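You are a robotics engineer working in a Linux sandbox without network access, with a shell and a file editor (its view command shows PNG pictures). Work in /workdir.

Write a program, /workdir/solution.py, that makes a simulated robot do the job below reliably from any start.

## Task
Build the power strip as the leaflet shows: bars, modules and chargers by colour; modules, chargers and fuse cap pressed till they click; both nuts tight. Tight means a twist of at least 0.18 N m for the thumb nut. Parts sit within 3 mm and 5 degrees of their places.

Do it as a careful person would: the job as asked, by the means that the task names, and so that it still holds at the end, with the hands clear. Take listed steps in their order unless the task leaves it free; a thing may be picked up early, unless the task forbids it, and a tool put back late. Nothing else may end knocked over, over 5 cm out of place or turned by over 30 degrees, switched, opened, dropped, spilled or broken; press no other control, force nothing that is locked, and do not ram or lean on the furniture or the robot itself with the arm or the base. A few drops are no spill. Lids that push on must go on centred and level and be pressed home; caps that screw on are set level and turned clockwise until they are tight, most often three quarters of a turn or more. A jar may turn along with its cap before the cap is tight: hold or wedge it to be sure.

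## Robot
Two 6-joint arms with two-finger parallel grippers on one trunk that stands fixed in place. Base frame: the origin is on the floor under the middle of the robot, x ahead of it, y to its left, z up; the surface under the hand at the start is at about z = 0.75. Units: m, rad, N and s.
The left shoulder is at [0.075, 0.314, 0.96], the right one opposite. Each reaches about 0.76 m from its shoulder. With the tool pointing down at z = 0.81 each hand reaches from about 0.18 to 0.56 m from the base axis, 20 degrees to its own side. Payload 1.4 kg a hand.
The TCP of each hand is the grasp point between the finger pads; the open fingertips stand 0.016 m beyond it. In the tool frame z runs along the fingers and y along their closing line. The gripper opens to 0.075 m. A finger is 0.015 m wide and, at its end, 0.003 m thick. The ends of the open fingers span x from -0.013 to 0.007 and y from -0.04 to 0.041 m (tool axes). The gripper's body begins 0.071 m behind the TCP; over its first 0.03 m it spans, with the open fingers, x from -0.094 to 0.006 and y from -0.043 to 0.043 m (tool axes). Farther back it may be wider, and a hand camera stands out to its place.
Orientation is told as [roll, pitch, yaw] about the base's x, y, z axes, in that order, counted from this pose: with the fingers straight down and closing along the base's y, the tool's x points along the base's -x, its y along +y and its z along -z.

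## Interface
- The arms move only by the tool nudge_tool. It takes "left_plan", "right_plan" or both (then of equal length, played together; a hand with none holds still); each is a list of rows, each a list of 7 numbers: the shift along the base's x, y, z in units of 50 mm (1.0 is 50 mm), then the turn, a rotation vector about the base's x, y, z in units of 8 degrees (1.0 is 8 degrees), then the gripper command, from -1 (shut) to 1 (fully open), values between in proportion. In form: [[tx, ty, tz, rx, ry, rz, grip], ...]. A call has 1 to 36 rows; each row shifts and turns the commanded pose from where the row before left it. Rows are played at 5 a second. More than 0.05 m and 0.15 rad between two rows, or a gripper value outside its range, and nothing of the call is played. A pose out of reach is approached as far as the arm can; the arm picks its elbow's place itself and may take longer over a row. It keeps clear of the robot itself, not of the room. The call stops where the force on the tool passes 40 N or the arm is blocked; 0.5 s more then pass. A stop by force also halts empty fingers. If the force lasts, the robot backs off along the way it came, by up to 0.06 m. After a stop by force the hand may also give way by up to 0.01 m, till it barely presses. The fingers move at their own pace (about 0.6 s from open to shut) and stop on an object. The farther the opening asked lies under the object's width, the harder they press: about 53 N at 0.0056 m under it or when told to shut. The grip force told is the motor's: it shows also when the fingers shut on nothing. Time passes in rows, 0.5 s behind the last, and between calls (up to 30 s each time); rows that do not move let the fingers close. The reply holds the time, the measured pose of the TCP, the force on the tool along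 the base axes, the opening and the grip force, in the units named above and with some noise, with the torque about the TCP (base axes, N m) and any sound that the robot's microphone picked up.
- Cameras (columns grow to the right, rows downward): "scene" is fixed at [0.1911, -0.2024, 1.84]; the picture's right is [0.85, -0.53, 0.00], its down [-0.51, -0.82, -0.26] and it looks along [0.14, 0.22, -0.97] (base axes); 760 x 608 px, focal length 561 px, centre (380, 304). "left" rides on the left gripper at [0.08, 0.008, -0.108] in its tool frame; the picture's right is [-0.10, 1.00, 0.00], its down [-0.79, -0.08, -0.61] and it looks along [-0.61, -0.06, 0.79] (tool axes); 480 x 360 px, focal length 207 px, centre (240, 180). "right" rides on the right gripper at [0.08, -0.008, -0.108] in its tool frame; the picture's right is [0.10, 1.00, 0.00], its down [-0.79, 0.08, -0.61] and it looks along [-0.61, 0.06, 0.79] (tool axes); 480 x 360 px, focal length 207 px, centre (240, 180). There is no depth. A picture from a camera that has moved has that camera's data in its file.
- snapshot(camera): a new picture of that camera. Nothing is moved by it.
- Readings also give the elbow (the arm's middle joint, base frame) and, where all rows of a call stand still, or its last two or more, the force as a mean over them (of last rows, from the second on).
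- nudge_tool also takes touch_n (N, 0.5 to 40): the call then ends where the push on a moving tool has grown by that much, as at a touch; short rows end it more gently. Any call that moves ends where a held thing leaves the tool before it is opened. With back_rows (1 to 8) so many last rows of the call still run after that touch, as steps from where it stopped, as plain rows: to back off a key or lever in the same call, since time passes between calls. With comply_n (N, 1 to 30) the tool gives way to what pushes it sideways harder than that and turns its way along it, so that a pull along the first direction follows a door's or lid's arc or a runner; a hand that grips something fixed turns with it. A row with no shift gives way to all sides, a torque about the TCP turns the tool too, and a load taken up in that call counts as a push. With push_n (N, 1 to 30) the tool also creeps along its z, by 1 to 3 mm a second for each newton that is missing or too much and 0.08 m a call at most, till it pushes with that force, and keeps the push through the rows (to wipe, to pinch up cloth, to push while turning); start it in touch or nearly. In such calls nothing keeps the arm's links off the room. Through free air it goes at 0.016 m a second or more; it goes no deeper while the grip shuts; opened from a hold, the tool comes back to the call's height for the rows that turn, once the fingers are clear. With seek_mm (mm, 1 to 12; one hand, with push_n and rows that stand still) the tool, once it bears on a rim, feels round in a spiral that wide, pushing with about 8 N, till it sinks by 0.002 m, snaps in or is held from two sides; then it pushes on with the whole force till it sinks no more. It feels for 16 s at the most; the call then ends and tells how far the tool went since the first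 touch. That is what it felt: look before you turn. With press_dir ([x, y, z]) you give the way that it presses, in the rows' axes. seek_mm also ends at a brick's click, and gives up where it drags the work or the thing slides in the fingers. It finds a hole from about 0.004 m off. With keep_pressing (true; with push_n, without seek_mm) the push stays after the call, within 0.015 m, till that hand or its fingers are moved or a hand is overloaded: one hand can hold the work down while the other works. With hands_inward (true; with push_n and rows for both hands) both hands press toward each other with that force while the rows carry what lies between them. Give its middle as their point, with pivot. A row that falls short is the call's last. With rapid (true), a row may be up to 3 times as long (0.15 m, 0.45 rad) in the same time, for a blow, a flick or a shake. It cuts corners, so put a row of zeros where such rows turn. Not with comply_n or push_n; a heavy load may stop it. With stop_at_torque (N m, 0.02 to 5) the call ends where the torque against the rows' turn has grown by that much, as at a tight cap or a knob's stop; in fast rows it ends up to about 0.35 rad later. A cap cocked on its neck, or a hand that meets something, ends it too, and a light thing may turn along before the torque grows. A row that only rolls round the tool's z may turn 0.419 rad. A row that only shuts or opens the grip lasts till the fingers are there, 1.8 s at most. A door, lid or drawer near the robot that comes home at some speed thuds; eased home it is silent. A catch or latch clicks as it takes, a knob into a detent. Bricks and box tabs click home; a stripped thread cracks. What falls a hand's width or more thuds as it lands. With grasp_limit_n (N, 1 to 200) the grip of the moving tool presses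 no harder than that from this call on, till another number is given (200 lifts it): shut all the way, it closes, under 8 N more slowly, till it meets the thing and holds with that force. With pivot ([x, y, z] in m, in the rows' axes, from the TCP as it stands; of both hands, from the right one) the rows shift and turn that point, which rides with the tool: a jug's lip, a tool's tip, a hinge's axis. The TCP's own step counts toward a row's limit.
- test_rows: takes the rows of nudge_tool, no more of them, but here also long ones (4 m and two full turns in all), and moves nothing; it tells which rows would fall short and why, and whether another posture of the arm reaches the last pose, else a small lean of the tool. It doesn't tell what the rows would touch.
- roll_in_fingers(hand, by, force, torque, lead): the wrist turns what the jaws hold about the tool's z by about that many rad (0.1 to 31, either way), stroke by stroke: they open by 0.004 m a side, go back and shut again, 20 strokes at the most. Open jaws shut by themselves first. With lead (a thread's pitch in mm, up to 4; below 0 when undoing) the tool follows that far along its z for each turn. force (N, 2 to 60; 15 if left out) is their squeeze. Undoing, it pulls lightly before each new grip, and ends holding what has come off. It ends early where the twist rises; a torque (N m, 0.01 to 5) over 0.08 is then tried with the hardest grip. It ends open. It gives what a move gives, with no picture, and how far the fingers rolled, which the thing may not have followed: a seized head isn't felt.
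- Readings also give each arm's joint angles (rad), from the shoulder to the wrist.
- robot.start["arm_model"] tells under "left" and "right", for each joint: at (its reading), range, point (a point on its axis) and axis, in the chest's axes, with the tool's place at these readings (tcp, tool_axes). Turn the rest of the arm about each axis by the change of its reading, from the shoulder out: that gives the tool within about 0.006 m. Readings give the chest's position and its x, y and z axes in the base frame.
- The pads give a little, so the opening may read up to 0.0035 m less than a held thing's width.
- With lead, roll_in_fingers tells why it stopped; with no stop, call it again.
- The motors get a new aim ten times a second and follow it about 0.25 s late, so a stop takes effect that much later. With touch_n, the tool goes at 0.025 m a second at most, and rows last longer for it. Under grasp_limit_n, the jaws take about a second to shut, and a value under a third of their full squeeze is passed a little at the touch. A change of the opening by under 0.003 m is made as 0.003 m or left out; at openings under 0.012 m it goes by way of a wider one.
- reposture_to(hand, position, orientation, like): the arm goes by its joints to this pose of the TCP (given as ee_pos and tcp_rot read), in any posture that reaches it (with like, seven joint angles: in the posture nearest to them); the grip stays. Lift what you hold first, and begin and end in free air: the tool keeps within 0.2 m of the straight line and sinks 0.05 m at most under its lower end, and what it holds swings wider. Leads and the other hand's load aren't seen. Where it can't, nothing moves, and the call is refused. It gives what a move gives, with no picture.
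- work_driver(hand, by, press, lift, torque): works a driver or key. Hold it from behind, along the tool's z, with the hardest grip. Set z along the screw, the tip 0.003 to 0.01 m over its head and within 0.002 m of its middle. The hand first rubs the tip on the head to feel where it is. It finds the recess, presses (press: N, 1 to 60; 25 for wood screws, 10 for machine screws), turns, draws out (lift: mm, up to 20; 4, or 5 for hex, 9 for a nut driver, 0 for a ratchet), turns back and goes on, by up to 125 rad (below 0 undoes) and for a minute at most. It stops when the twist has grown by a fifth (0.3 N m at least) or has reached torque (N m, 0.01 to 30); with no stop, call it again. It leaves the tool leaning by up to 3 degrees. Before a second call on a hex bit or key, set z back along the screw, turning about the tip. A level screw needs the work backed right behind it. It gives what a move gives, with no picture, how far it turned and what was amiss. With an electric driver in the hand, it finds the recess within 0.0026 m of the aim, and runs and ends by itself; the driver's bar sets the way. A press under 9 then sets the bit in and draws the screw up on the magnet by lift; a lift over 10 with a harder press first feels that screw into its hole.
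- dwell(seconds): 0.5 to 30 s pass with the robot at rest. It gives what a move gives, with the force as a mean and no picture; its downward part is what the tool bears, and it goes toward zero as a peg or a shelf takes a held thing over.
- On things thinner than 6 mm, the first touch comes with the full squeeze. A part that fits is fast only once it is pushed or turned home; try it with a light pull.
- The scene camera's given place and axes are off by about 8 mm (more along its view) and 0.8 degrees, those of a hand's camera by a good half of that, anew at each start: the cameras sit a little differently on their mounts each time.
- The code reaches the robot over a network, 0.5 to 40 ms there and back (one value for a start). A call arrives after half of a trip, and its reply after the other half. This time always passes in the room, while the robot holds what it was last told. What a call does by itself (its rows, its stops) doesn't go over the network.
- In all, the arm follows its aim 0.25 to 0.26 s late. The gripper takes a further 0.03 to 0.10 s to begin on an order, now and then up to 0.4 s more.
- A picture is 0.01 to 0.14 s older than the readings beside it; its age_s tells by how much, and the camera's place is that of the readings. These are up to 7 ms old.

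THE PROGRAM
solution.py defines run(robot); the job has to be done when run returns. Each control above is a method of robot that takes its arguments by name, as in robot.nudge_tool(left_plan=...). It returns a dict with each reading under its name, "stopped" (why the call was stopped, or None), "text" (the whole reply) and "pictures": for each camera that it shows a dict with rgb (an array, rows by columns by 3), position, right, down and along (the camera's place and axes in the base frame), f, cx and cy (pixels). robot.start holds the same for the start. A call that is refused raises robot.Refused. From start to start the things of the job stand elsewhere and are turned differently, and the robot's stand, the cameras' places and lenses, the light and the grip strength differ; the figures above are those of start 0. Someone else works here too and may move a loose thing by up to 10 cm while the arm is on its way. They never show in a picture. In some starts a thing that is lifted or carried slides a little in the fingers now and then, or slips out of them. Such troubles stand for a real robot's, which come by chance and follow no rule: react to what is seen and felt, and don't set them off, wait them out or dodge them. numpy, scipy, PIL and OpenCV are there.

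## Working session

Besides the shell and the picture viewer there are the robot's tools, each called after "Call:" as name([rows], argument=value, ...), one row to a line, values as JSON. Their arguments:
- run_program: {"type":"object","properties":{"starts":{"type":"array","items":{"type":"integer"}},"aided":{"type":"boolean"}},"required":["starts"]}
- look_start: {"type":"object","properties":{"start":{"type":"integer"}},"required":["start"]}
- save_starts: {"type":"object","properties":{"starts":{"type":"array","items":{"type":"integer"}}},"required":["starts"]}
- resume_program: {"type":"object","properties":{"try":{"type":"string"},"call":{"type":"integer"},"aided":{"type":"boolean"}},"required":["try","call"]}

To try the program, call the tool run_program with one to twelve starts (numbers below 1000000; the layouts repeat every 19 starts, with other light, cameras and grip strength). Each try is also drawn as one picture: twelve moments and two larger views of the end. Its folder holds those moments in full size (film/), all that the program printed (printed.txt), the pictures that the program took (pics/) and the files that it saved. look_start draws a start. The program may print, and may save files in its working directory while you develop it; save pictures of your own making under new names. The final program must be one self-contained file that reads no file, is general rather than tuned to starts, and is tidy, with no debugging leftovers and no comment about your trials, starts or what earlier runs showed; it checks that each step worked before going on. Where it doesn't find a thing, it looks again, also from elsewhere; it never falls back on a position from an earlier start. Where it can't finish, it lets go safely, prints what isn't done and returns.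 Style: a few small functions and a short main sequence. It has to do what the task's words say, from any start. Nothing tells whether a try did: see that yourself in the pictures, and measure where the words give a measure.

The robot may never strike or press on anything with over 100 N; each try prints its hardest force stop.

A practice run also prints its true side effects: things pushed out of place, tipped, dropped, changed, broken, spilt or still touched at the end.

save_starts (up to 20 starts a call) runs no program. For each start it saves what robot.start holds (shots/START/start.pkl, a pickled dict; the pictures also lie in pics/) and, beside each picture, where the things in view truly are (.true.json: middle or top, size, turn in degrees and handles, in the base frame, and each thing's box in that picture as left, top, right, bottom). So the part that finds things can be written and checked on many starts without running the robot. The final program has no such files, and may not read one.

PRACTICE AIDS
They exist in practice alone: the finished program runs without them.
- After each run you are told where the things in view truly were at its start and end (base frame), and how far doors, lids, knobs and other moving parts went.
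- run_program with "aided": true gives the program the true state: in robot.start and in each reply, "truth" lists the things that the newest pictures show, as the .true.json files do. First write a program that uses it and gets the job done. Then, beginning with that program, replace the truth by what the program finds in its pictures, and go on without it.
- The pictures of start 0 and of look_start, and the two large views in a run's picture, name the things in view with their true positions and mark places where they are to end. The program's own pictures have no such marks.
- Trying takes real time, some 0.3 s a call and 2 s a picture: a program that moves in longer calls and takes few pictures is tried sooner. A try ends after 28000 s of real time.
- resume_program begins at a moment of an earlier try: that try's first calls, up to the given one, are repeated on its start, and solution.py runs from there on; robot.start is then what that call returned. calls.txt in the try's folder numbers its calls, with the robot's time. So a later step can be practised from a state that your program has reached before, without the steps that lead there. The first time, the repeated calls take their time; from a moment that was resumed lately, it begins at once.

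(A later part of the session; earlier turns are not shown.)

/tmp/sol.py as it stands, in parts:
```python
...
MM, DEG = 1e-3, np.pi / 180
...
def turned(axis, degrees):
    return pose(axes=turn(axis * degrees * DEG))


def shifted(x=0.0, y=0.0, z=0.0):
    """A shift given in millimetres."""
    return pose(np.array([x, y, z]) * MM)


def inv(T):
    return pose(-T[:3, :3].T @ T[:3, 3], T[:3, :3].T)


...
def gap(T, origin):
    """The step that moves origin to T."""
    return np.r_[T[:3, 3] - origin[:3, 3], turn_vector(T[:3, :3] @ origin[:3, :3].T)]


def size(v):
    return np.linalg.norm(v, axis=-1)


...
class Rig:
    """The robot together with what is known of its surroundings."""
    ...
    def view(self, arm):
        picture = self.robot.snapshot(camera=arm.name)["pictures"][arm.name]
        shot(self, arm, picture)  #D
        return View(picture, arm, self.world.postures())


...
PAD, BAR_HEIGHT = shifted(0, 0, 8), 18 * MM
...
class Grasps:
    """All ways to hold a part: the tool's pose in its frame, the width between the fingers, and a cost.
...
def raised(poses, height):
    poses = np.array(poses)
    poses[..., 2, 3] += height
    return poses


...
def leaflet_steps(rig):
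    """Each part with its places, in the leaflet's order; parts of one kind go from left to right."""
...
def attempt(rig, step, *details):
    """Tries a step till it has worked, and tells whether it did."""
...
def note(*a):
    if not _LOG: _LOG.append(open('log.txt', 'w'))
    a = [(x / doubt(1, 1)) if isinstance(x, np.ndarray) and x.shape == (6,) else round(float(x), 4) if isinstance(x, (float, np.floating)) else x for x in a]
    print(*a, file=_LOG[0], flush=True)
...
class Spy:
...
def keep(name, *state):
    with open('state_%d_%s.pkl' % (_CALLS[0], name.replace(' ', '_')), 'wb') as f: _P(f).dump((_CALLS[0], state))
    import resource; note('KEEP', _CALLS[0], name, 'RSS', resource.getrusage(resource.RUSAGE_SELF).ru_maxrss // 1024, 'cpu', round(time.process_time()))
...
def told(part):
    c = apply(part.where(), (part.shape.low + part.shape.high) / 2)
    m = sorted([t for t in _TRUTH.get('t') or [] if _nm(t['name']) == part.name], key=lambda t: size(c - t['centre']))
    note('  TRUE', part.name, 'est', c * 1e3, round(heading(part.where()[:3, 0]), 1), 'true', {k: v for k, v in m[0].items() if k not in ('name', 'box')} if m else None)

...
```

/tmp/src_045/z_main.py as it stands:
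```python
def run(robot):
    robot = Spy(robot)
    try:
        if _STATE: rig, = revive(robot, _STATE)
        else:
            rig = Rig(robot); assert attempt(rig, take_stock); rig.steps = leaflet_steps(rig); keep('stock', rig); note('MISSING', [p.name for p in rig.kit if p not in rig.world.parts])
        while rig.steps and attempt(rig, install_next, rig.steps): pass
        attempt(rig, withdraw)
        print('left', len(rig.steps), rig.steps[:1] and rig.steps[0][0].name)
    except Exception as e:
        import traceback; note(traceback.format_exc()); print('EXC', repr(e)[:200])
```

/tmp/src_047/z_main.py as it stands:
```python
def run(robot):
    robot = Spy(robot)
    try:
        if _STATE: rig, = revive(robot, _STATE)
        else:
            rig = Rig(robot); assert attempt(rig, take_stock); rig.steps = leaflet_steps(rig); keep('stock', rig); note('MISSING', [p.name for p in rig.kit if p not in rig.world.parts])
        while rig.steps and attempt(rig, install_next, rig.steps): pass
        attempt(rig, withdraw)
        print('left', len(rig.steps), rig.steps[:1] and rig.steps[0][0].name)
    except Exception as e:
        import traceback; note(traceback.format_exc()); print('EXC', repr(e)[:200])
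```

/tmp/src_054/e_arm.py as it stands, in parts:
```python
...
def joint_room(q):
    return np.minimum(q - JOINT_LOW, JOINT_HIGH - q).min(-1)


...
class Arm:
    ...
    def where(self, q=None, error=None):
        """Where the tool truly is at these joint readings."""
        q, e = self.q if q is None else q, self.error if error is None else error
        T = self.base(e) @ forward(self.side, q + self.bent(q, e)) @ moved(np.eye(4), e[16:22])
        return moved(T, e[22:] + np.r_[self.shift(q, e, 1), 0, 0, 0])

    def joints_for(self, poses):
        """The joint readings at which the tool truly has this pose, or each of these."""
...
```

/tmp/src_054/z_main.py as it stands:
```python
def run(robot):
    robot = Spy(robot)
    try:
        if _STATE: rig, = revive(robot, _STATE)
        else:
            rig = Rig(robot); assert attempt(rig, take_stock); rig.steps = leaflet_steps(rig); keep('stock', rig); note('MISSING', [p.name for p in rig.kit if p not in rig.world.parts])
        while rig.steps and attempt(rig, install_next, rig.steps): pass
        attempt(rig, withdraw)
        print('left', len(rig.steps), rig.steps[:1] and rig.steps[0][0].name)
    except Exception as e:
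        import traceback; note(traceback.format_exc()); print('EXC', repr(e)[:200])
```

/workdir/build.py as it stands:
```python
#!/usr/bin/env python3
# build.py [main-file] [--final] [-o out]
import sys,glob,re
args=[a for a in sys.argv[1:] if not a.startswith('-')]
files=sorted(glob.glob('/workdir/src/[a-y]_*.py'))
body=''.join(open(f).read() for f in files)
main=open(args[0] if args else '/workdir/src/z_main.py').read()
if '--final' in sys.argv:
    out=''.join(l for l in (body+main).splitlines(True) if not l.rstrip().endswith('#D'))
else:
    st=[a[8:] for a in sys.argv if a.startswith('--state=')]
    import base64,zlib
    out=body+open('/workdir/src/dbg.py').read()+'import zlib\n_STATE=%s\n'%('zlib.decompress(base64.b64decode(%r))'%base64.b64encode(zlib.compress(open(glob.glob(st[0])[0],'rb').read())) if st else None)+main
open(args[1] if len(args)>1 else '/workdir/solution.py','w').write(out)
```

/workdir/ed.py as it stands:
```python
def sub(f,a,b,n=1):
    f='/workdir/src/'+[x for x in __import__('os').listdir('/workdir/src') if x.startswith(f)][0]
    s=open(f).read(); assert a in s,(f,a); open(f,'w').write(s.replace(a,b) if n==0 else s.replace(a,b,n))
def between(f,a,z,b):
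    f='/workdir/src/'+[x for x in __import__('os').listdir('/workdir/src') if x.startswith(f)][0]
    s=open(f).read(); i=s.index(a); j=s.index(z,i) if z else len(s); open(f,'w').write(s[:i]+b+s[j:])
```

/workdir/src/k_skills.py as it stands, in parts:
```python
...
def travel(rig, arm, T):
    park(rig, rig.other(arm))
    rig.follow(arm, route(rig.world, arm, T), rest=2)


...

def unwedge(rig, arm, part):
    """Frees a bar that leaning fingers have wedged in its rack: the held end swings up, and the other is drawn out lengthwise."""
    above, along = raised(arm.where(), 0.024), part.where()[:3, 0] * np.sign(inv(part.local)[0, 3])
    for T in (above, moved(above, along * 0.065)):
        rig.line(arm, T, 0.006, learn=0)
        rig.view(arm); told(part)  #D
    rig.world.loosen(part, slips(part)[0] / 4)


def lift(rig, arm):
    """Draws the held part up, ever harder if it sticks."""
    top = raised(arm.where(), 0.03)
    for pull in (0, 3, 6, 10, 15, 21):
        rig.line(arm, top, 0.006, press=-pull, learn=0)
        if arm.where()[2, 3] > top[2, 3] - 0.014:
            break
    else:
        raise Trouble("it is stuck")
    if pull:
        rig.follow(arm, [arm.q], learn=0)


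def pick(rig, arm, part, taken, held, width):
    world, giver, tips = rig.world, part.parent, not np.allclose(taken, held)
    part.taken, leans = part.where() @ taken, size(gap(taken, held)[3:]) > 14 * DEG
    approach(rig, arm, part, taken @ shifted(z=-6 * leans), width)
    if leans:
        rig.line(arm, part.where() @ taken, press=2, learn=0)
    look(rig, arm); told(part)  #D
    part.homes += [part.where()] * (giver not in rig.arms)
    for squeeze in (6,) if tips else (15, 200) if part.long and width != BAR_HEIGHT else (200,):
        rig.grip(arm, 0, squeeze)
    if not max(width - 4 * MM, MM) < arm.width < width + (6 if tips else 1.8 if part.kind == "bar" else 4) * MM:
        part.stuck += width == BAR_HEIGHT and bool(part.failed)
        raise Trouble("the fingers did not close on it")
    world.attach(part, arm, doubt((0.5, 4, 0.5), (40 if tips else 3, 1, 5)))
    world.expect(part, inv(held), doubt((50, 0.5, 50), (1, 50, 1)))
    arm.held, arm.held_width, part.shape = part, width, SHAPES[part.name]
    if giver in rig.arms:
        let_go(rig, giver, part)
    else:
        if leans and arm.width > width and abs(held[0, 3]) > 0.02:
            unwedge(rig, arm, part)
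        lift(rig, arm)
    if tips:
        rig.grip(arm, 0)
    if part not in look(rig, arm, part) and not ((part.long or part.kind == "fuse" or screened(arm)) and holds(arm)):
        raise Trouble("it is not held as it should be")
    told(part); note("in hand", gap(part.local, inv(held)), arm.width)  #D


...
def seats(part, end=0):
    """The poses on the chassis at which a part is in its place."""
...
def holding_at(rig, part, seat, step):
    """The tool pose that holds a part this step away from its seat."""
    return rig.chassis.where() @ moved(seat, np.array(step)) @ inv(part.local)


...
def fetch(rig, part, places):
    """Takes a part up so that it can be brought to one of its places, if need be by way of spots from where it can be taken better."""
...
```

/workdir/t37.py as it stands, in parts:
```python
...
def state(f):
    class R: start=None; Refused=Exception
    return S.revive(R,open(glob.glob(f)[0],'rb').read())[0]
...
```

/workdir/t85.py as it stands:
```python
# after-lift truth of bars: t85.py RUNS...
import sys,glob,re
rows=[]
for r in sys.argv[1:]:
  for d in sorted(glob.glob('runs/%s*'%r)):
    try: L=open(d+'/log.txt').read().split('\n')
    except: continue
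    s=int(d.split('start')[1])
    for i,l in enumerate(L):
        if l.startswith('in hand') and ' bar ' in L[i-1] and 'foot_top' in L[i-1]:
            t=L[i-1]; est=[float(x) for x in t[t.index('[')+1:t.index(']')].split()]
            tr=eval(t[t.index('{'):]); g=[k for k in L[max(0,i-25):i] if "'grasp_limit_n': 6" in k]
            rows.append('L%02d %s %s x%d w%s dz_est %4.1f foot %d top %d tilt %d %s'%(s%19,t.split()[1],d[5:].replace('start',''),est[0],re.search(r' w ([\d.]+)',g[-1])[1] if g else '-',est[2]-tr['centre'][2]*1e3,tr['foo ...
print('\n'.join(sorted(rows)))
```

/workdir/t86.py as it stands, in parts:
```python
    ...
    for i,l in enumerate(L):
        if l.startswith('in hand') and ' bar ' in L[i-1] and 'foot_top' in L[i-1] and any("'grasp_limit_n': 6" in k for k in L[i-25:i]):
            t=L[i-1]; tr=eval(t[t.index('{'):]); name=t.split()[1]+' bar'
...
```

```bash
cd /workdir && for s in 153 191 195 24 43; do echo == $s; grep -A9 -m2 "'grasp_limit_n': 6" runs/058_start$s/log.txt | grep -v -E "shot|^see|KEEP|route" | sed -E "s/'size': \[[^]]*\], //; s/'centre': //; s/ +/ /g; s/\[ /[/g; s/'grasp_limit_n'/G/; s/ felt.*\]//; s/est.*true//" | cut -c1-150; done
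```

```text
== 153
#56 125.4 l 2 {G: 6} at [641.1 234.2 771.2] lag [-5.2 -0.9 -14.5] F [-1.3 0.5 3.9] w 3.4
#57 127.2 l 6 at [638.1 234.1 784.7] lag [4.1 -0.6 14.3] F [0.5 -0.7 -1.3] w 2.9
 TRUE brown bar  {[0.643, 0.161, 0.769], 'yaw': -86.0, 'tilt': 12, 'foot_top_z': [0.75, 0.787]}
#59 130.1 l 12 at [632.7 296. 790.4] lag [4.3 3. 6.6] F [-0.6 -0.5 -1.4] w 2.9
 TRUE brown bar  {[0.639, 0.223, 0.774], 'yaw': -86.0, 'tilt': 13, 'foot_top_z': [0.752, 0.795]}
#61 132.0 l 7 at [630. 296.2 815.6] lag [3.8 0.6 8.6] F [-1.5 0.8 -1.3] w 2.9
#62 133.0 l 2 {G: 200} at [631. 297.9 818.6] lag [2.8 -1.2 5.6] F [-0.5 0. -1. ] w 2.3
--
#102 168.9 l 2 {G: 6} at [673.5 236.8 772.1] lag [-7.8 -2.5 -17.3] F [-0.8 0.6 3.8] w 5.2
#103 170.6 l 6 at [670.1 237.1 782.2] lag [5.1 -0.9 19. ] F [0.8 -1. -0.8] w 4.9
 TRUE green bar  {[0.676, 0.163, 0.766], 'yaw': -86.0, 'tilt': 10, 'foot_top_z': [0.75, 0.782]}
#105 174.1 l 12 at [668.9 293.9 793.8] lag [0.3 4.7 -0.4] F [1.7 -0.8 0.5] w 2.6
 TRUE green bar  {[0.678, 0.194, 0.768], 'yaw': -88.0, 'tilt': 17, 'foot_top_z': [0.756, 0.78]}
#107 176.0 l 7 at [668.4 293.6 826.1] lag [1.3 0.5 0.6] F [-0.2 -0.8 -0.9] w 2.6
#108 176.9 l 2 {G: 200} at [668.5 293.6 826. ] lag [1.2 1. 0.7] F [0.2 0.1 -0.6] w 1.6
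== 191
#58 128.6 l 2 {G: 6} at [640.3 237.1 770.4] lag [-6.9 0.1 -10.6] F [0.4 0.6 3.2] w 3.4
#59 130.3 l 6 at [636.4 237. 792.1] lag [4.7 0.2 8.2] F [6.6 0.9 -0.8] w 3.0
 TRUE brown bar  {[0.642, 0.162, 0.775], 'yaw': -86.0, 'tilt': 14, 'foot_top_z': [0.753, 0.797]}
#61 133.3 l 12 at [633.1 287.9 794.5] lag [3.3 13.3 3. ] F [-1.5 -1.3 -0.8] w 3.0
 TRUE brown bar  {[0.639, 0.21, 0.778], 'yaw': -86.0, 'tilt': 14, 'foot_top_z': [0.753, 0.802]}
#63 135.2 l 7 at [629.2 287.1 820.2] lag [4.7 2.5 10.3] F [0.8 -0.1 -1.6] w 3.0
#64 136.7 l 2 {G: 200} at [629.4 287.1 822.8] lag [4.5 2.3 7.7] F [-1.2 -0.2 -1.1] w 2.3
--
#118 182.6 l 2 {G: 6} at [672.2 237.9 770.8] lag [-7.6 0.5 -15.8] F [-0.7 0.4 3.1] w 4.9
#119 184.3 l 6 at [670. 237.9 781.6] lag [3.9 0.4 18.7] F [1.6 -0.5 -1. ] w 4.9
 TRUE green bar  {[0.676, 0.163, 0.766], 'yaw': -86.0, 'tilt': 11, 'foot_top_z': [0.75, 0.783]}
#121 187.5 l 13 at [667.7 251.9 789.3] lag [0.9 49.4 5.6] F [4.1 -7.7 -2.6] w 4.6
 TRUE green bar  {[0.676, 0.163, 0.77], 'yaw': -86.0, 'tilt': 14, 'foot_top_z': [0.75, 0.791]}
#123 189.7 l 8 at [664.8 252.1 814.4] lag [4.6 1.6 10.3] F [-2.1 -0.2 -1. ] w 2.7
#124 190.6 l 2 {G: 200} at [664.8 252.2 814.8] lag [4.6 1.5 9.9] F [-2.2 -0.1 -1. ] w 1.9
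== 195
#60 129.4 l 2 {G: 6} at [643.3 181.6 769.3] lag [-4. -1.9 -14.2] F [-2. 1.2 4.2] w 4.2
#61 131.2 l 6 at [640.4 182.2 784.8] lag [4.3 -2.5 14.5] F [-1.1 -0.6 -1.9] w 3.4
 TRUE brown bar  {[0.643, 0.111, 0.77], 'yaw': -86.0, 'tilt': 14, 'foot_top_z': [0.75, 0.79]}
#63 134.1 l 12 at [634.5 237.5 790.8] lag [4.2 5.4 4.7] F [-0.7 -0.9 -0.6] w 2.9
 TRUE brown bar  {[0.64, 0.157, 0.772], 'yaw': -86.0, 'tilt': 16, 'foot_top_z': [0.754, 0.79]}
#65 136.1 l 7 at [629. 236.3 814.3] lag [6.2 0.6 12.4] F [-0.2 -0.6 -1.3] w 2.9
#66 137.0 l 2 {G: 200} at [629.5 237.4 819.8] lag [6.3 -0. 6.8] F [-1.2 -0.3 -0.9] w 2.1
--
#327 303.0 l 2 {G: 6} at [675.4 185. 769.4] lag [-6.5 -0.6 -18.3] F [-1.8 1.4 4.4] w 5.7
#328 304.7 l 6 at [672.3 185.3 786.1] lag [3.9 -1.5 12.2] F [2. 0.7 -1.2] w 4.8
 TRUE green bar  {[0.676, 0.113, 0.769], 'yaw': -86.0, 'tilt': 13, 'foot_top_z': [0.75, 0.789]}
#331 307.9 l 12 at [671.2 230.7 792.7] lag [-0.4 0. -0.8] F [0. -0.1 0.1] w 0.0 stopped in row 9 (left hand): the held thing left the tool; the comman
TROUBLE green bar: the arm was stopped
#332 309.9 l 2 {G: 200} at [671.1 230.7 792.8] lag [-0.4 0. -0.8] F [-0.7 -0.2 -0.2] w 15.0
#333 311.4 l 5 at [652.4 229.2 831.1] lag [-0.2 0.3 4.9] F [-0.9 0. -0.9] w 15.0
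== 24
#61 131.3 l 2 {G: 6} at [643.3 182.1 770.1] lag [-5.6 2. -15.7] F [-0.8 0.6 3.7] w 4.0
#62 133.1 l 6 at [640.5 182.5 782.6] lag [3.5 0.1 16.8] F [4.3 -0.9 -1.4] w 3.7
 TRUE brown bar  {[0.643, 0.111, 0.768], 'yaw': -86.0, 'tilt': 11, 'foot_top_z': [0.75, 0.785]}
#65 136.4 l 12 at [635.9 245. 793.7] lag [0.6 0.2 1.2] F [-1.6 -0.3 -0.2] w 0.0 stopped in row 12 (left hand): the held thing left the tool; the comma
TROUBLE brown bar: the arm was stopped
#66 138.5 l 2 {G: 200} at [636.7 245.2 795.7] lag [-0.2 -0. -0.7] F [-2.4 -0.6 0.2] w 15.0
#67 140.0 l 5 at [622.7 245.1 835.8] lag [-1. -1.1 4.8] F [0.8 0.2 0.6] w 15.0
--
#84 169.5 l 2 {G: 6} at [641.1 203. 770.3] lag [-2.6 0.7 -15.2] F [-2.3 1.2 4.4] w 12.0
TROUBLE brown bar: the fingers did not close on it
#85 170.6 l 2 {G: 200} at [646.8 203.2 772.7] lag [-8.5 0.5 -17.1] F [-1.5 1.1 4.1] w 27.0
#86 172.2 l 5 at [630.9 203. 815.6] lag [-0.9 -1.4 2.5] F [4.9 0.2 0.2] w 27.0
way brown bar 34.8748 [(0, 4272, 3)] 4 2
#87 175.9 l 9 at [618.6 201.6 811.5] lag [1.2 -1.4 5.2] F [2.6 0.3 -0.3] w 27.0
== 43
#57 127.1 l 2 {G: 6} at [642.4 184.3 769.2] lag [-5. -0.9 -14.7] F [-1.7 0.6 3. ] w 4.2
#58 128.9 l 6 at [640. 184.8 782.8] lag [3. -1.4 15. ] F [2.5 -0.7 -1.3] w 3.6
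 TRUE brown bar  {[0.643, 0.111, 0.768], 'yaw': -86.0, 'tilt': 12, 'foot_top_z': [0.75, 0.786]}
#60 131.8 l 12 at [634.3 234.1 794.2] lag [3. 12.6 1.2] F [-1.2 -2.4 -1.3] w 2.9
 TRUE brown bar  {[0.641, 0.137, 0.771], 'yaw': -86.0, 'tilt': 15, 'foot_top_z': [0.753, 0.789]}
#63 134.1 l 7 at [633.4 232.7 824.7] lag [-0.2 0.3 -0.4] F [-0.3 0. 0.1] w 0.0 stopped in row 7 (left hand): the held thing left the tool; the command
TROUBLE brown bar: the arm was stopped
--
#81 166.3 l 2 {G: 6} at [640.2 209.4 770. ] lag [-7. -1.4 -15.2] F [-1.2 1. 3.4] w 12.0
TROUBLE brown bar: the fingers did not close on it
#82 167.4 l 2 {G: 200} at [644. 209.4 771.4] lag [-11.1 -1.7 -16.2] F [-0.6 0.1 2.8] w 21.8
#83 168.9 l 5 at [626.2 208.8 812.4] lag [-1. -2.9 3. ] F [0.7 -0.6 -0.7] w 21.8
way brown bar 36.4378 [(0, 4287, 3)] 4 2
#84 172.9 l 10 at [614.1 204.6 812.4] lag [0.7 -1. 3.3] F [1.5 0. -0.9] w 27.8
```

```bash
cd /workdir && export OMP_NUM_THREADS=1; cat src/e_arm.py | head -150; cat > t87.py <<'E'
from t37 import *
for f in ('runs/057_start195/state_92*','runs/057_start24/state_120*','runs/057_start191/state_*_brown_bar.pkl'):
    rig=state(f); w=rig.world; arm=w.arms[0]
    part=[p for p in w.parts if p.name=='green bar'][0]; print(f,part.where()[:3,3],arm.error[6:12]/DEG)
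    G=Grasps(part); h=part.where()@G.taken
    pad=(G.held@PAD)[:,:3,3]*1e3
    q=arm.joints_for(h); roll=np.array([size(gap(a,b)[3:]) for a,b in zip(G.taken,G.held)])/DEG
    hw=part.where()@G.held; pitch=np.arcsin(hw[:,2,0])/DEG
    ok=(G.widths<.004)&(abs(pad[:,2]-3)<.1)&(joint_room(q)>2*DEG)&(h[:,0,2]>0)
    qg=np.array([arm.joints_for(rig.chassis.where()@s@G.held) for s in seats(part)[::2]]); eg=np.nanmax(np.where(joint_room(qg)>0,qg[...,2],0),0)/DEG
    for al in (0,32,64):
      for p in range(-42,43,12):
       for sg in (1,-1):
        m=ok&(abs(pad[:,0]*np.sign(part.where()[1,0])-al)<1)&(abs(pitch-p)<1)&(roll<31)&(q[:,5]*sg>0)
        if m.any(): print(al,p,sg,' '.join('r%d:e%d'%(round(r),e) for r,e in sorted(zip(roll[m],q[m,2]/DEG))),'goal e%d'%eg[m][0],'w%d'%(q[m,5][0]/DEG))
E
python3 t87.py
```

```text
# ---------------------------------------------------------------- arms

DOWN = pose(axes=np.diag([-1.0, 1.0, -1.0]))
UPPER_ARM, FOREARM, ELBOW_BEND, WRIST = 0.264, np.hypot(0.245, 0.06), np.arctan2(0.06, 0.245), 0.074
WRIST_TO_TOOL = np.array([0.044, 0, 0.1663])
JOINT_LOW, JOINT_HIGH = np.array([[-2.0, -1.0, 0.45, -1.535, -1.535, -2.059], [2.0, 2.059, 2.75, 1.535, 1.535, 2.059]])
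FRICTION, STIFFNESS = np.array([0.13, 0.35, 0.3, 0.25, 0.25, 0.27]) * DEG, np.array([80, 80, 80, 10, 10, 10])
OPEN = 0.075


def forward(side, q):
    """Tool pose for the joint angles, which all count about the base's positive axes when the tool hangs down."""
    elbow, pitch = q[1] + q[2] - ELBOW_BEND, q[1] + q[2] + q[3] - np.pi
    out = 0.02 + UPPER_ARM * np.sin(q[1]) + FOREARM * np.sin(elbow) - WRIST * np.sin(pitch)
    up = UPPER_ARM * np.cos(q[1]) + FOREARM * np.cos(elbow) - WRIST * np.cos(pitch)
    axes = turn(Z * q[0]) @ turn(Y * pitch) @ turn(X * q[4]) @ turn(Z * q[5]) @ DOWN[:3, :3]
    return pose(axes @ WRIST_TO_TOOL + [0.06 + out * np.cos(q[0]), 0.3 * side + out * np.sin(q[0]), 0.96 + up], axes)


def backward(side, T):
    """Joint angles for one or many tool poses; beyond its reach the arm comes out stretched."""
    wrist = T[..., :3, 3] - T[..., :3, :3] @ WRIST_TO_TOOL - [0.06, 0.3 * side, 0.96]
    heading = np.arctan2(wrist[..., 1], wrist[..., 0])
    cos, sin, axes = np.cos(heading)[..., None], np.sin(heading)[..., None], T[..., :3, :3] @ DOWN[:3, :3]
    ahead, left = cos * axes[..., 0, :] + sin * axes[..., 1, :], cos * axes[..., 1, :] - sin * axes[..., 0, :]
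    pitch = np.arctan2(ahead[..., 2], axes[..., 2, 2])
    out, up = size(wrist[..., :2]) - 0.02 + WRIST * np.sin(pitch), wrist[..., 2] + WRIST * np.cos(pitch)
    bend = np.arccos(np.clip((out ** 2 + up ** 2 - UPPER_ARM ** 2 - FOREARM ** 2) / (2 * UPPER_ARM * FOREARM), -1, 0.996))
    shoulder = np.arctan2(out, up) - np.arctan2(FOREARM * np.sin(bend), UPPER_ARM + FOREARM * np.cos(bend))
    return np.stack([heading, shoulder, bend + ELBOW_BEND, pitch - shoulder - bend - ELBOW_BEND + np.pi,
                     np.arcsin(np.clip(-left[..., 2], -1, 1)), np.arctan2(left[..., 0], left[..., 1])], -1)


def joint_room(q):
    return np.minimum(q - JOINT_LOW, JOINT_HIGH - q).min(-1)


def hand_pose(place, yaw=0.0, pitch=0.0, roll=0.0):
    """Fingers down, then pitched so that they point away from the camera's side, then turned; in degrees."""
    return pose(place) @ turned(Z, yaw) @ turned(X, roll) @ turned(Y, -pitch) @ DOWN


class Arm:
    """An arm's readings, and its estimated errors: of its base, joint zeros, sag, play and tool, and a passing rest."""
    ERRORS = np.r_[doubt((3, 5, 6), 0.6), np.array([0.6, 0.8, 0.8, 3.5, 1.5, 1.8, 0.5, 0.5, 0.5, 0.05]) * DEG,
                   doubt((0.7, 0.7, 2), 0.3), doubt(0.9, 0.2)]

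    def __init__(self, name, start):
        self.name, self.side = name, 1 if name == "left" else -1
        self.error, self.play, self.q, self.slot = np.zeros(len(self.ERRORS)), 0.0, np.zeros(6), None
        self.read(start)
        picture = start["pictures"][name]
        axes = Rotation.from_matrix(np.c_[picture["right"], picture["down"], picture["along"]]).as_matrix()
        self.mount = inv(self.reading) @ pose(picture["position"], axes)
        self.aim, self.trim, self.opening, self.held, self.held_width = self.reading, np.zeros(6), OPEN, None, 0.0

    def read(self, reply):
        axes = Rotation.from_euler("xyz", reply[self.name + "_tcp_rot"]).as_matrix()
        self.reading = pose(reply[self.name + "_ee_pos"], axes) @ DOWN
        q = backward(self.side, self.reading)
        self.play, self.q = np.clip(self.play + (q[0] - self.q[0]) / (0.15 * DEG), -1, 1), q
        self.width = reply[self.name + "_gripper_width"]
        self.force = np.array(reply.get(self.name + "_mean force", reply[self.name + "_ft_force"]))
        self.torque = np.array(reply[self.name + "_ft_torque"])

    def bent(self, q, e):
        """How far the joints truly stand from their readings."""
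        q1, q2, q3, q4 = np.moveaxis(q[..., 1:5], -1, 0)
        return e[6:12] + np.stack(np.broadcast_arrays(-(0.12 * DEG + e[15]) * self.play, DEG + e[12] * (np.sin(q1) - 0.7), 0,
                                                      (0.7 * DEG + e[13]) * np.sin(q1 + q2 + q3), -(0.9 * DEG + e[14]) * np.sin(q4), 0), -1)

    def base(self, e):
        foot = pose([0.06, 0.3 * self.side, 0.92])
        return moved(foot, np.r_[0, 0, 0, e[3:6] - Y * 1.2 * DEG]) @ inv(foot)

    def shift(self, q, e, sense):
        """The shift that offsets most of the wrist's error; it fades as the elbow straightens."""
        full = e[:3] + X * 0.21 * e[9]
        out = full[0] * np.cos(q[..., 0]) + full[1] * np.sin(q[..., 0])
        most = 0.017 * (q[..., 2] - ELBOW_BEND - sense * np.sign(out) * 4 * DEG)
        return full * np.clip(most / (np.abs(out) + 1e-9), 0, 1)[..., None]

    def where(self, q=None, error=None):
        """Where the tool truly is at these joint readings."""
        q, e = self.q if q is None else q, self.error if error is None else error
        T = self.base(e) @ forward(self.side, q + self.bent(q, e)) @ moved(np.eye(4), e[16:22])
        return moved(T, e[22:] + np.r_[self.shift(q, e, 1), 0, 0, 0])

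    def joints_for(self, poses):
        """The joint readings at which the tool truly has this pose, or each of these."""
        e, poses = self.error, np.array(poses)
        poses[..., :3, 3] -= e[22:25]
        poses[..., :3, :3] = turn(-e[25:]) @ poses[..., :3, :3]
        poses = inv(self.base(e)) @ poses @ inv(moved(np.eye(4), e[16:22]))
        poses[..., :3, 3] -= self.shift(backward(self.side, poses), e, -1)
        q = backward(self.side, poses)
        return q - self.bent(q - self.bent(q, e), e)

    def strain(self, wrench):
        """How far the soft joints must be aimed ahead for the tool to exert this force and torque."""
        return np.array([gap(forward(self.side, self.q + 1e-5 * e), forward(self.side, self.q)) for e in np.eye(6)]) / 1e-5 @ wrench / STIFFNESS

    def felt_aim(self):
        """Where the motors aim, to judge by their upright effort; the rest is mostly friction."""
        return forward(self.side, self.q - self.strain(np.r_[self.force * Z, self.torque * Z]))

    def slopes(self, count):
        slopes, here = np.zeros((6, count)), self.where()
        nudged = np.array([self.where(error=self.error + 1e-5 * e) for e in np.eye(len(self.error))])
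        spins = nudged[:, :3, :3] @ here[:3, :3].T
        slopes[:, self.slot] = np.c_[nudged[:, :3, 3] - here[:3, 3], spins[:, [2, 0, 1], [1, 2, 0]]].T / 1e-5
        return slopes

    def absorb(self, step):
        self.error = self.error + step

    def hand(self):
        """The gripper's shapes in the tool's frame."""
        return [(PALM, np.eye(4))] + [(FINGERS[side], pose(Y * side * self.width / 2)) for side in ENDS]


def finger_edges(view, width, mount):
    counts = (size(np.diff(FINGER_OUTLINE, axis=0)) / MM).astype(int) + 2
    pairs = list(zip(FINGER_OUTLINE, FINGER_OUTLINE[1:], counts))
    points = np.vstack([a + (b - a) * (np.arange(n)[:, None] + 0.5) / n for a, b, n in pairs]) + Y * width / 2
    tangents = np.vstack([np.tile(b - a, (n, 1)) for a, b, n in pairs])
    points, tangents = np.vstack([points, points * [1, -1, 1]]), np.vstack([-tangents, tangents * [1, -1, 1]])
    across = unit(np.cross(apply(inv(mount), points), tangents @ mount[:3, :3])[:, :2])
    return Edges(view, points, across, np.tile([0.5, 0, 0], (len(points), 1)))


def fit_mount(shots, told):
    """The camera's true place on the hand, from pictures of the fingers at several openings, and how well it fits."""
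    spread = doubt(6, 0.5)
    draws = np.random.default_rng(2).normal(size=(4000, 6)) * doubt(6, 0.01)
    poses = np.linalg.inv(many_moved(told, draws))
    mount = inv(poses[np.argmax(sum(finger_edges(view, width, told).scores(poses, 3.0) for view, width in shots))])
    for reach in (6, 5, 4, 3, 2, 2, 1.5, 1.5):
        found = [finger_edges(view, width, mount).offsets(inv(mount), reach) for view, width in shots]
        offset, weight, slope = map(np.concatenate, zip(*found))
        slope = -slope @ both(mount[:3, :3].T) @ carried(mount, np.eye(4))
        weight = 3 * weight / (1 + (3 * offset / reach) ** 2)
        mount = moved(mount, np.linalg.solve(slope.T @ (slope * weight[:, None]) + np.diag(spread ** -2),
                                             slope.T @ (weight * offset) + gap(told, mount) / spread ** 2))
    return mount, np.mean((weight > 0) & (np.abs(offset) < 0.8))


runs/057_start195/state_92* [0.683 0.11  0.762] [-0.116 -0.248 -0.192 -4.374  0.08  -1.514]
0 -42 -1 r24:e32 r27:e40 r30:e47 goal e0 w-73
0 -30 -1 r27:e36 r30:e44 goal e0 w-71
0 -18 -1 r30:e34 goal e0 w-70
0 -6 1 r30:e29 goal e0 w109
0 6 1 r27:e30 r30:e40 goal e0 w105
0 18 1 r27:e34 r30:e42 goal e0 w102
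0 30 1 r27:e31 r30:e39 goal e0 w100
0 42 1 r30:e27 goal e0 w99
32 -42 -1 r24:e36 r27:e44 r30:e50 goal e39 w-76
32 -30 -1 r24:e32 r27:e42 r30:e49 goal e0 w-74
32 -18 -1 r27:e33 r30:e42 goal e0 w-72
32 -6 1 r27:e29 r30:e39 goal e0 w106
32 6 1 r27:e38 r30:e46 goal e0 w102
32 18 1 r24:e29 r27:e39 r30:e46 goal e0 w99
32 30 1 r27:e34 r30:e41 goal e0 w97
32 42 1 r30:e28 goal e0 w95
64 -42 -1 r24:e38 r27:e45 r30:e52 goal e48 w-80
64 -30 -1 r24:e37 r27:e46 r30:e52 goal e27 w-77
64 -18 1 r30:e35 goal e0 w108
64 -18 -1 r24:e30 r27:e40 r30:e48 goal e0 w-74
64 -6 1 r27:e37 r30:e46 goal e0 w103
64 -6 -1 r30:e38 goal e0 w-72
64 6 1 r24:e33 r27:e42 r30:e50 goal e0 w99
64 18 1 r24:e33 r27:e41 r30:e48 goal e0 w97
64 30 1 r27:e34 r30:e42 goal e0 w94
runs/057_start24/state_120* [0.685 0.11  0.761] [-0.071 -0.235 -0.298 -4.343  0.077 -1.406]
0 -42 -1 r24:e29 r27:e38 r30:e45 goal e0 w-73
0 -30 -1 r27:e33 r30:e42 goal e0 w-71
0 -18 -1 r30:e31 goal e0 w-69
0 6 1 r27:e29 r30:e39 goal e0 w105
0 18 1 r27:e33 r30:e41 goal e0 w102
0 30 1 r27:e30 r30:e38 goal e0 w100
32 -42 -1 r24:e34 r27:e42 r30:e49 goal e38 w-76
32 -30 -1 r24:e29 r27:e40 r30:e47 goal e0 w-74
32 -18 -1 r27:e30 r30:e40 goal e0 w-72
32 -6 1 r30:e38 goal e0 w106
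32 6 1 r27:e37 r30:e45 goal e0 w102
32 18 1 r24:e28 r27:e38 r30:e45 goal e0 w100
32 30 1 r27:e33 r30:e41 goal e0 w97
32 42 1 r30:e28 goal e0 w95
64 -42 -1 r24:e36 r27:e44 r30:e51 goal e47 w-79
64 -30 -1 r24:e35 r27:e44 r30:e51 goal e0 w-77
64 -18 1 r30:e33 goal e0 w108
64 -18 -1 r27:e38 r30:e46 goal e0 w-74
64 -6 1 r27:e36 r30:e45 goal e0 w103
64 -6 -1 r30:e35 goal e0 w-72
64 6 1 r24:e32 r27:e42 r30:e49 goal e0 w100
64 18 1 r24:e32 r27:e41 r30:e48 goal e0 w97
64 30 1 r27:e34 r30:e42 goal e0 w94
runs/057_start191/state_*_brown_bar.pkl [0.681 0.167 0.761] [ 0.018  0.522 -0.505  0.283 -0.053 -2.759]
0 -42 -1 r21:e37 r24:e47 r27:e54 r30:e60 goal e56 w-77
0 -30 -1 r21:e34 r24:e46 r27:e54 r30:e60 goal e33 w-74
0 -18 1 r30:e40 goal e0 w111
0 -18 -1 r24:e38 r27:e48 r30:e56 goal e0 w-72
0 -6 1 r24:e31 r27:e44 r30:e53 goal e0 w106
0 -6 -1 r27:e33 r30:e45 goal e0 w-69
0 6 1 r24:e40 r27:e50 r30:e57 goal e0 w102
0 18 1 r24:e41 r27:e50 r30:e56 goal e0 w99
0 30 1 r24:e34 r27:e43 r30:e50 goal e0 w96
0 42 1 r30:e37 goal e0 w94
32 -42 -1 r21:e37 r24:e47 r27:e55 r30:e61 goal e63 w-81
32 -30 -1 r21:e38 r24:e49 r27:e56 r30:e63 goal e48 w-78
32 -18 1 r27:e40 r30:e49 goal e0 w107
32 -18 -1 r21:e31 r24:e44 r27:e53 r30:e60 goal e0 w-75
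32 -6 1 r24:e40 r27:e50 r30:e58 goal e0 w103
32 -6 -1 r24:e31 r27:e44 r30:e52 goal e0 w-72
32 6 1 r21:e32 r24:e45 r27:e53 r30:e60 goal e0 w99
32 6 -1 r30:e35 goal e0 w-68
32 18 1 r21:e30 r24:e43 r27:e51 r30:e58 goal e0 w96
32 30 1 r24:e33 r27:e43 r30:e50 goal e0 w93
32 42 1 r30:e33 goal e0 w90
64 -42 -1 r21:e36 r24:e46 r27:e54 r30:e61 goal e69 w-85
64 -30 1 r27:e28 r30:e42 goal e0 w110
64 -30 -1 r21:e40 r24:e50 r27:e58 r30:e64 goal e57 w-81
64 -18 1 r24:e36 r27:e47 r30:e56 goal e0 w104
64 -18 -1 r21:e37 r24:e48 r27:e56 r30:e63 goal e37 w-78
64 -6 1 r21:e33 r24:e45 r27:e54 r30:e61 goal e0 w100
64 -6 -1 r24:e40 r27:e50 r30:e58 goal e0 w-75
64 6 1 r21:e36 r24:e47 r27:e55 r30:e62 goal e0 w96
64 6 -1 r27:e35 r30:e46 goal e0 w-71
64 18 1 r21:e30 r24:e43 r27:e51 r30:e58 goal e62 w93
64 30 1 r24:e29 r27:e40 r30:e48 goal e71 w90
```

```bash
cd /workdir && export OMP_NUM_THREADS=1; python3 t85.py 044 | cut -c1-120 | grep -E "L16|L01"; python3 - <<'E'
from ed import *
between('k','def unwedge(rig, arm, part):','    for pull in (0, 3, 6','''def levered(part):
    """The tool pose at which the held bar has been levered up about its farther end."""
    end = -np.sign(inv(part.local)[0, 3])
    pivot = shifted(145 * end, 0, -9)
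    return part.where() @ pivot @ turned(Y, 16 * end) @ inv(pivot) @ inv(part.local)


def lift(rig, arm, top):
    """Draws the held part up, ever harder if it sticks."""
''')
sub('k','''        if leans and arm.width > width and abs(held[0, 3]) > 0.02:
            unwedge(rig, arm, part)
        lift(rig, arm)
''','''        wedged = leans and arm.width > width
        lift(rig, arm, levered(part) if wedged else raised(arm.where(), 0.03))
''')
sub('k','''        if arm.where()[2, 3] > top[2, 3] - 0.014:
            break
''','''        arm.held.kind == "bar" and (rig.view(arm), told(arm.held))  #D
        if arm.where()[2, 3] > top[2, 3] - 0.014:
            break
''')
E
sed -n '/^def levered/,/^def on_free/p' src/k_skills.py
cat > exp/m_pick.py <<'E'
def run(robot):
    robot = Spy(robot)
    try:
        rig = Rig(robot); assert attempt(rig, take_stock); rig.steps = leaflet_steps(rig)
        rig.steps = [s for s in rig.steps if s[0].name == 'green bar']; keep('stock', rig)
        part, places = rig.steps[0]; seat = fetch(rig, part, places); arm = part.parent
        travel(rig, arm, holding_at(rig, part, seat, Z * 0.045)); rig.view(arm); told(part)
    except Exception as e:
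        import traceback; note(traceback.format_exc()); print('EXC', repr(e)[:200])
    __import__('sys').stdout.flush(); __import__('sys').tracebacklimit = 0; raise SystemError('experiment')
E
python3 build.py exp/m_pick.py
```

```text
L01 blue 044_153 x585 w- dz_est  1.5 foot 23 top 42 tilt 1 [-0.9 -0.5 -1. 0.6 -0. -0.1] 0.0023
L01 blue 044_153 x608 w2.6 dz_est  0.2 foot 25 top 44 tilt 5 [ 0.3 -0.4 -0.8 0.3 0.4 0.1] 0.0026
L01 brown 044_153 x602 w2.9 dz_est  0.4 foot 25 top 44 tilt 2 [ 0.7 -0.9 1.1 0.4 -0.1 0.2] 0.0023
L01 brown 044_153 x642 w3.6 dz_est  1.8 foot 14 top 52 tilt 14 [ 0.4 -0.2 0.8 0. 0.3 -0.2] 0.0023
L01 green 044_153 x674 w5.2 dz_est 11.4 foot 0 top 60 tilt 21 [-1.4 0.2 1.9 0.1 2.5 0.1] 0.0023
L16 blue 044_168 x349 w- dz_est  0.6 foot 97 top 127 tilt 131 [ 0.8 -0.1 0. 0.5 1. -0.2] 0.0022
L16 blue 044_168 x476 w- dz_est  3.6 foot 13 top 74 tilt 79 [-1.8 0.2 -1.1 0.1 -5.5 0. ] 0.0178
L16 blue 044_168 x478 w- dz_est  1.6 foot 39 top 62 tilt 85 [-3.3 0.2 -1.3 -1. -0.6 0.4] 0.0175
L16 brown 044_168 x347 w- dz_est  1.0 foot 102 top 127 tilt 138 [-2.1 0.2 -1.9 0.1 -0.2 -0.2] 0.0024
L16 brown 044_168 x553 w- dz_est  0.2 foot 37 top 61 tilt 94 [-7.8 0.2 -1.1 0.1 -1. -0.3] 0.0175
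L16 brown 044_168 x597 w2.9 dz_est  0.5 foot 28 top 47 tilt 7 [ 0.3 -0.1 -1.7 -0.2 0.1 0.2] 0.0024
L16 green 044_168 x348 w- dz_est  1.7 foot 96 top 117 tilt 136 [-0.7 -0.1 -3.9 -0.6 2.4 -0.4] 0.0024
def levered(part):
    """The tool pose at which the held bar has been levered up about its farther end."""
    end = -np.sign(inv(part.local)[0, 3])
    pivot = shifted(145 * end, 0, -9)
    return part.where() @ pivot @ turned(Y, 16 * end) @ inv(pivot) @ inv(part.local)


def lift(rig, arm, top):
    """Draws the held part up, ever harder if it sticks."""
    for pull in (0, 3, 6, 10, 15, 21):
        rig.line(arm, top, 0.006, press=-pull, learn=0)
        arm.held.kind == "bar" and (rig.view(arm), told(arm.held))  #D
        if arm.where()[2, 3] > top[2, 3] - 0.014:
            break
    else:
        raise Trouble("it is stuck")
    if pull:
        rig.follow(arm, [arm.q], learn=0)


def pick(rig, arm, part, taken, held, width):
    world, giver, tips = rig.world, part.parent, not np.allclose(taken, held)
    part.taken, leans = part.where() @ taken, size(gap(taken, held)[3:]) > 14 * DEG
    approach(rig, arm, part, taken @ shifted(z=-6 * leans), width)
    if leans:
        rig.line(arm, part.where() @ taken, press=2, learn=0)
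    look(rig, arm); told(part)  #D
    part.homes += [part.where()] * (giver not in rig.arms)
    for squeeze in (6,) if tips else (15, 200) if part.long and width != BAR_HEIGHT else (200,):
        rig.grip(arm, 0, squeeze)
    if not max(width - 4 * MM, MM) < arm.width < width + (6 if tips else 1.8 if part.kind == "bar" else 4) * MM:
        part.stuck += width == BAR_HEIGHT and bool(part.failed)
        raise Trouble("the fingers did not close on it")
    world.attach(part, arm, doubt((0.5, 4, 0.5), (40 if tips else 3, 1, 5)))
    world.expect(part, inv(held), doubt((50, 0.5, 50), (1, 50, 1)))
    arm.held, arm.held_width, part.shape = part, width, SHAPES[part.name]
    if giver in rig.arms:
        let_go(rig, giver, part)
    else:
        wedged = leans and arm.width > width
        lift(rig, arm, levered(part) if wedged else raised(arm.where(), 0.03))
    if tips:
        rig.grip(arm, 0)
    if part not in look(rig, arm, part) and not ((part.long or part.kind == "fuse" or screened(arm)) and holds(arm)):
        raise Trouble("it is not held as it should be")
    told(part); note("in hand", gap(part.local, inv(held)), arm.width)  #D


def on_free_spots(rig, part, rests):
```

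```bash
cd /workdir && export OMP_NUM_THREADS=1; python3 - <<'E'
from ed import *
between('k','def levered(part):','def lift(rig','''def levered(arm):
    """The tool pose at which a hand has levered its bar up about the farther end."""
    end = -np.sign(inv(arm.held.local)[0, 3])
    pivot = arm.held.homes[-1] @ shifted(145 * end, 0, -9)
    return pivot @ turned(Y, 16 * end) @ inv(pivot) @ arm.where()


''')
sub('k','levered(part)','levered(arm)')
E
python3 build.py exp/m_pick.py; cat > gl <<'E'
#!/bin/bash
for d in runs/$1*; do echo == $d; grep -A${2:-24} -m${3:-1} "'grasp_limit_n': 6" $d/log.txt | grep -v -E "shot|^see|KEEP|route|^  File|^    |Traceback" | sed -E "s/'size': \[[^]]*\], //; s/'centre': //; s/ +/ /g; s/\[ /[/g; s/'grasp_limit_n'/G/; s/ felt.*\]//; s/'foot_top_z': //" | cut -c1-130; done
E
chmod +x gl
```

```text
(no output)
```

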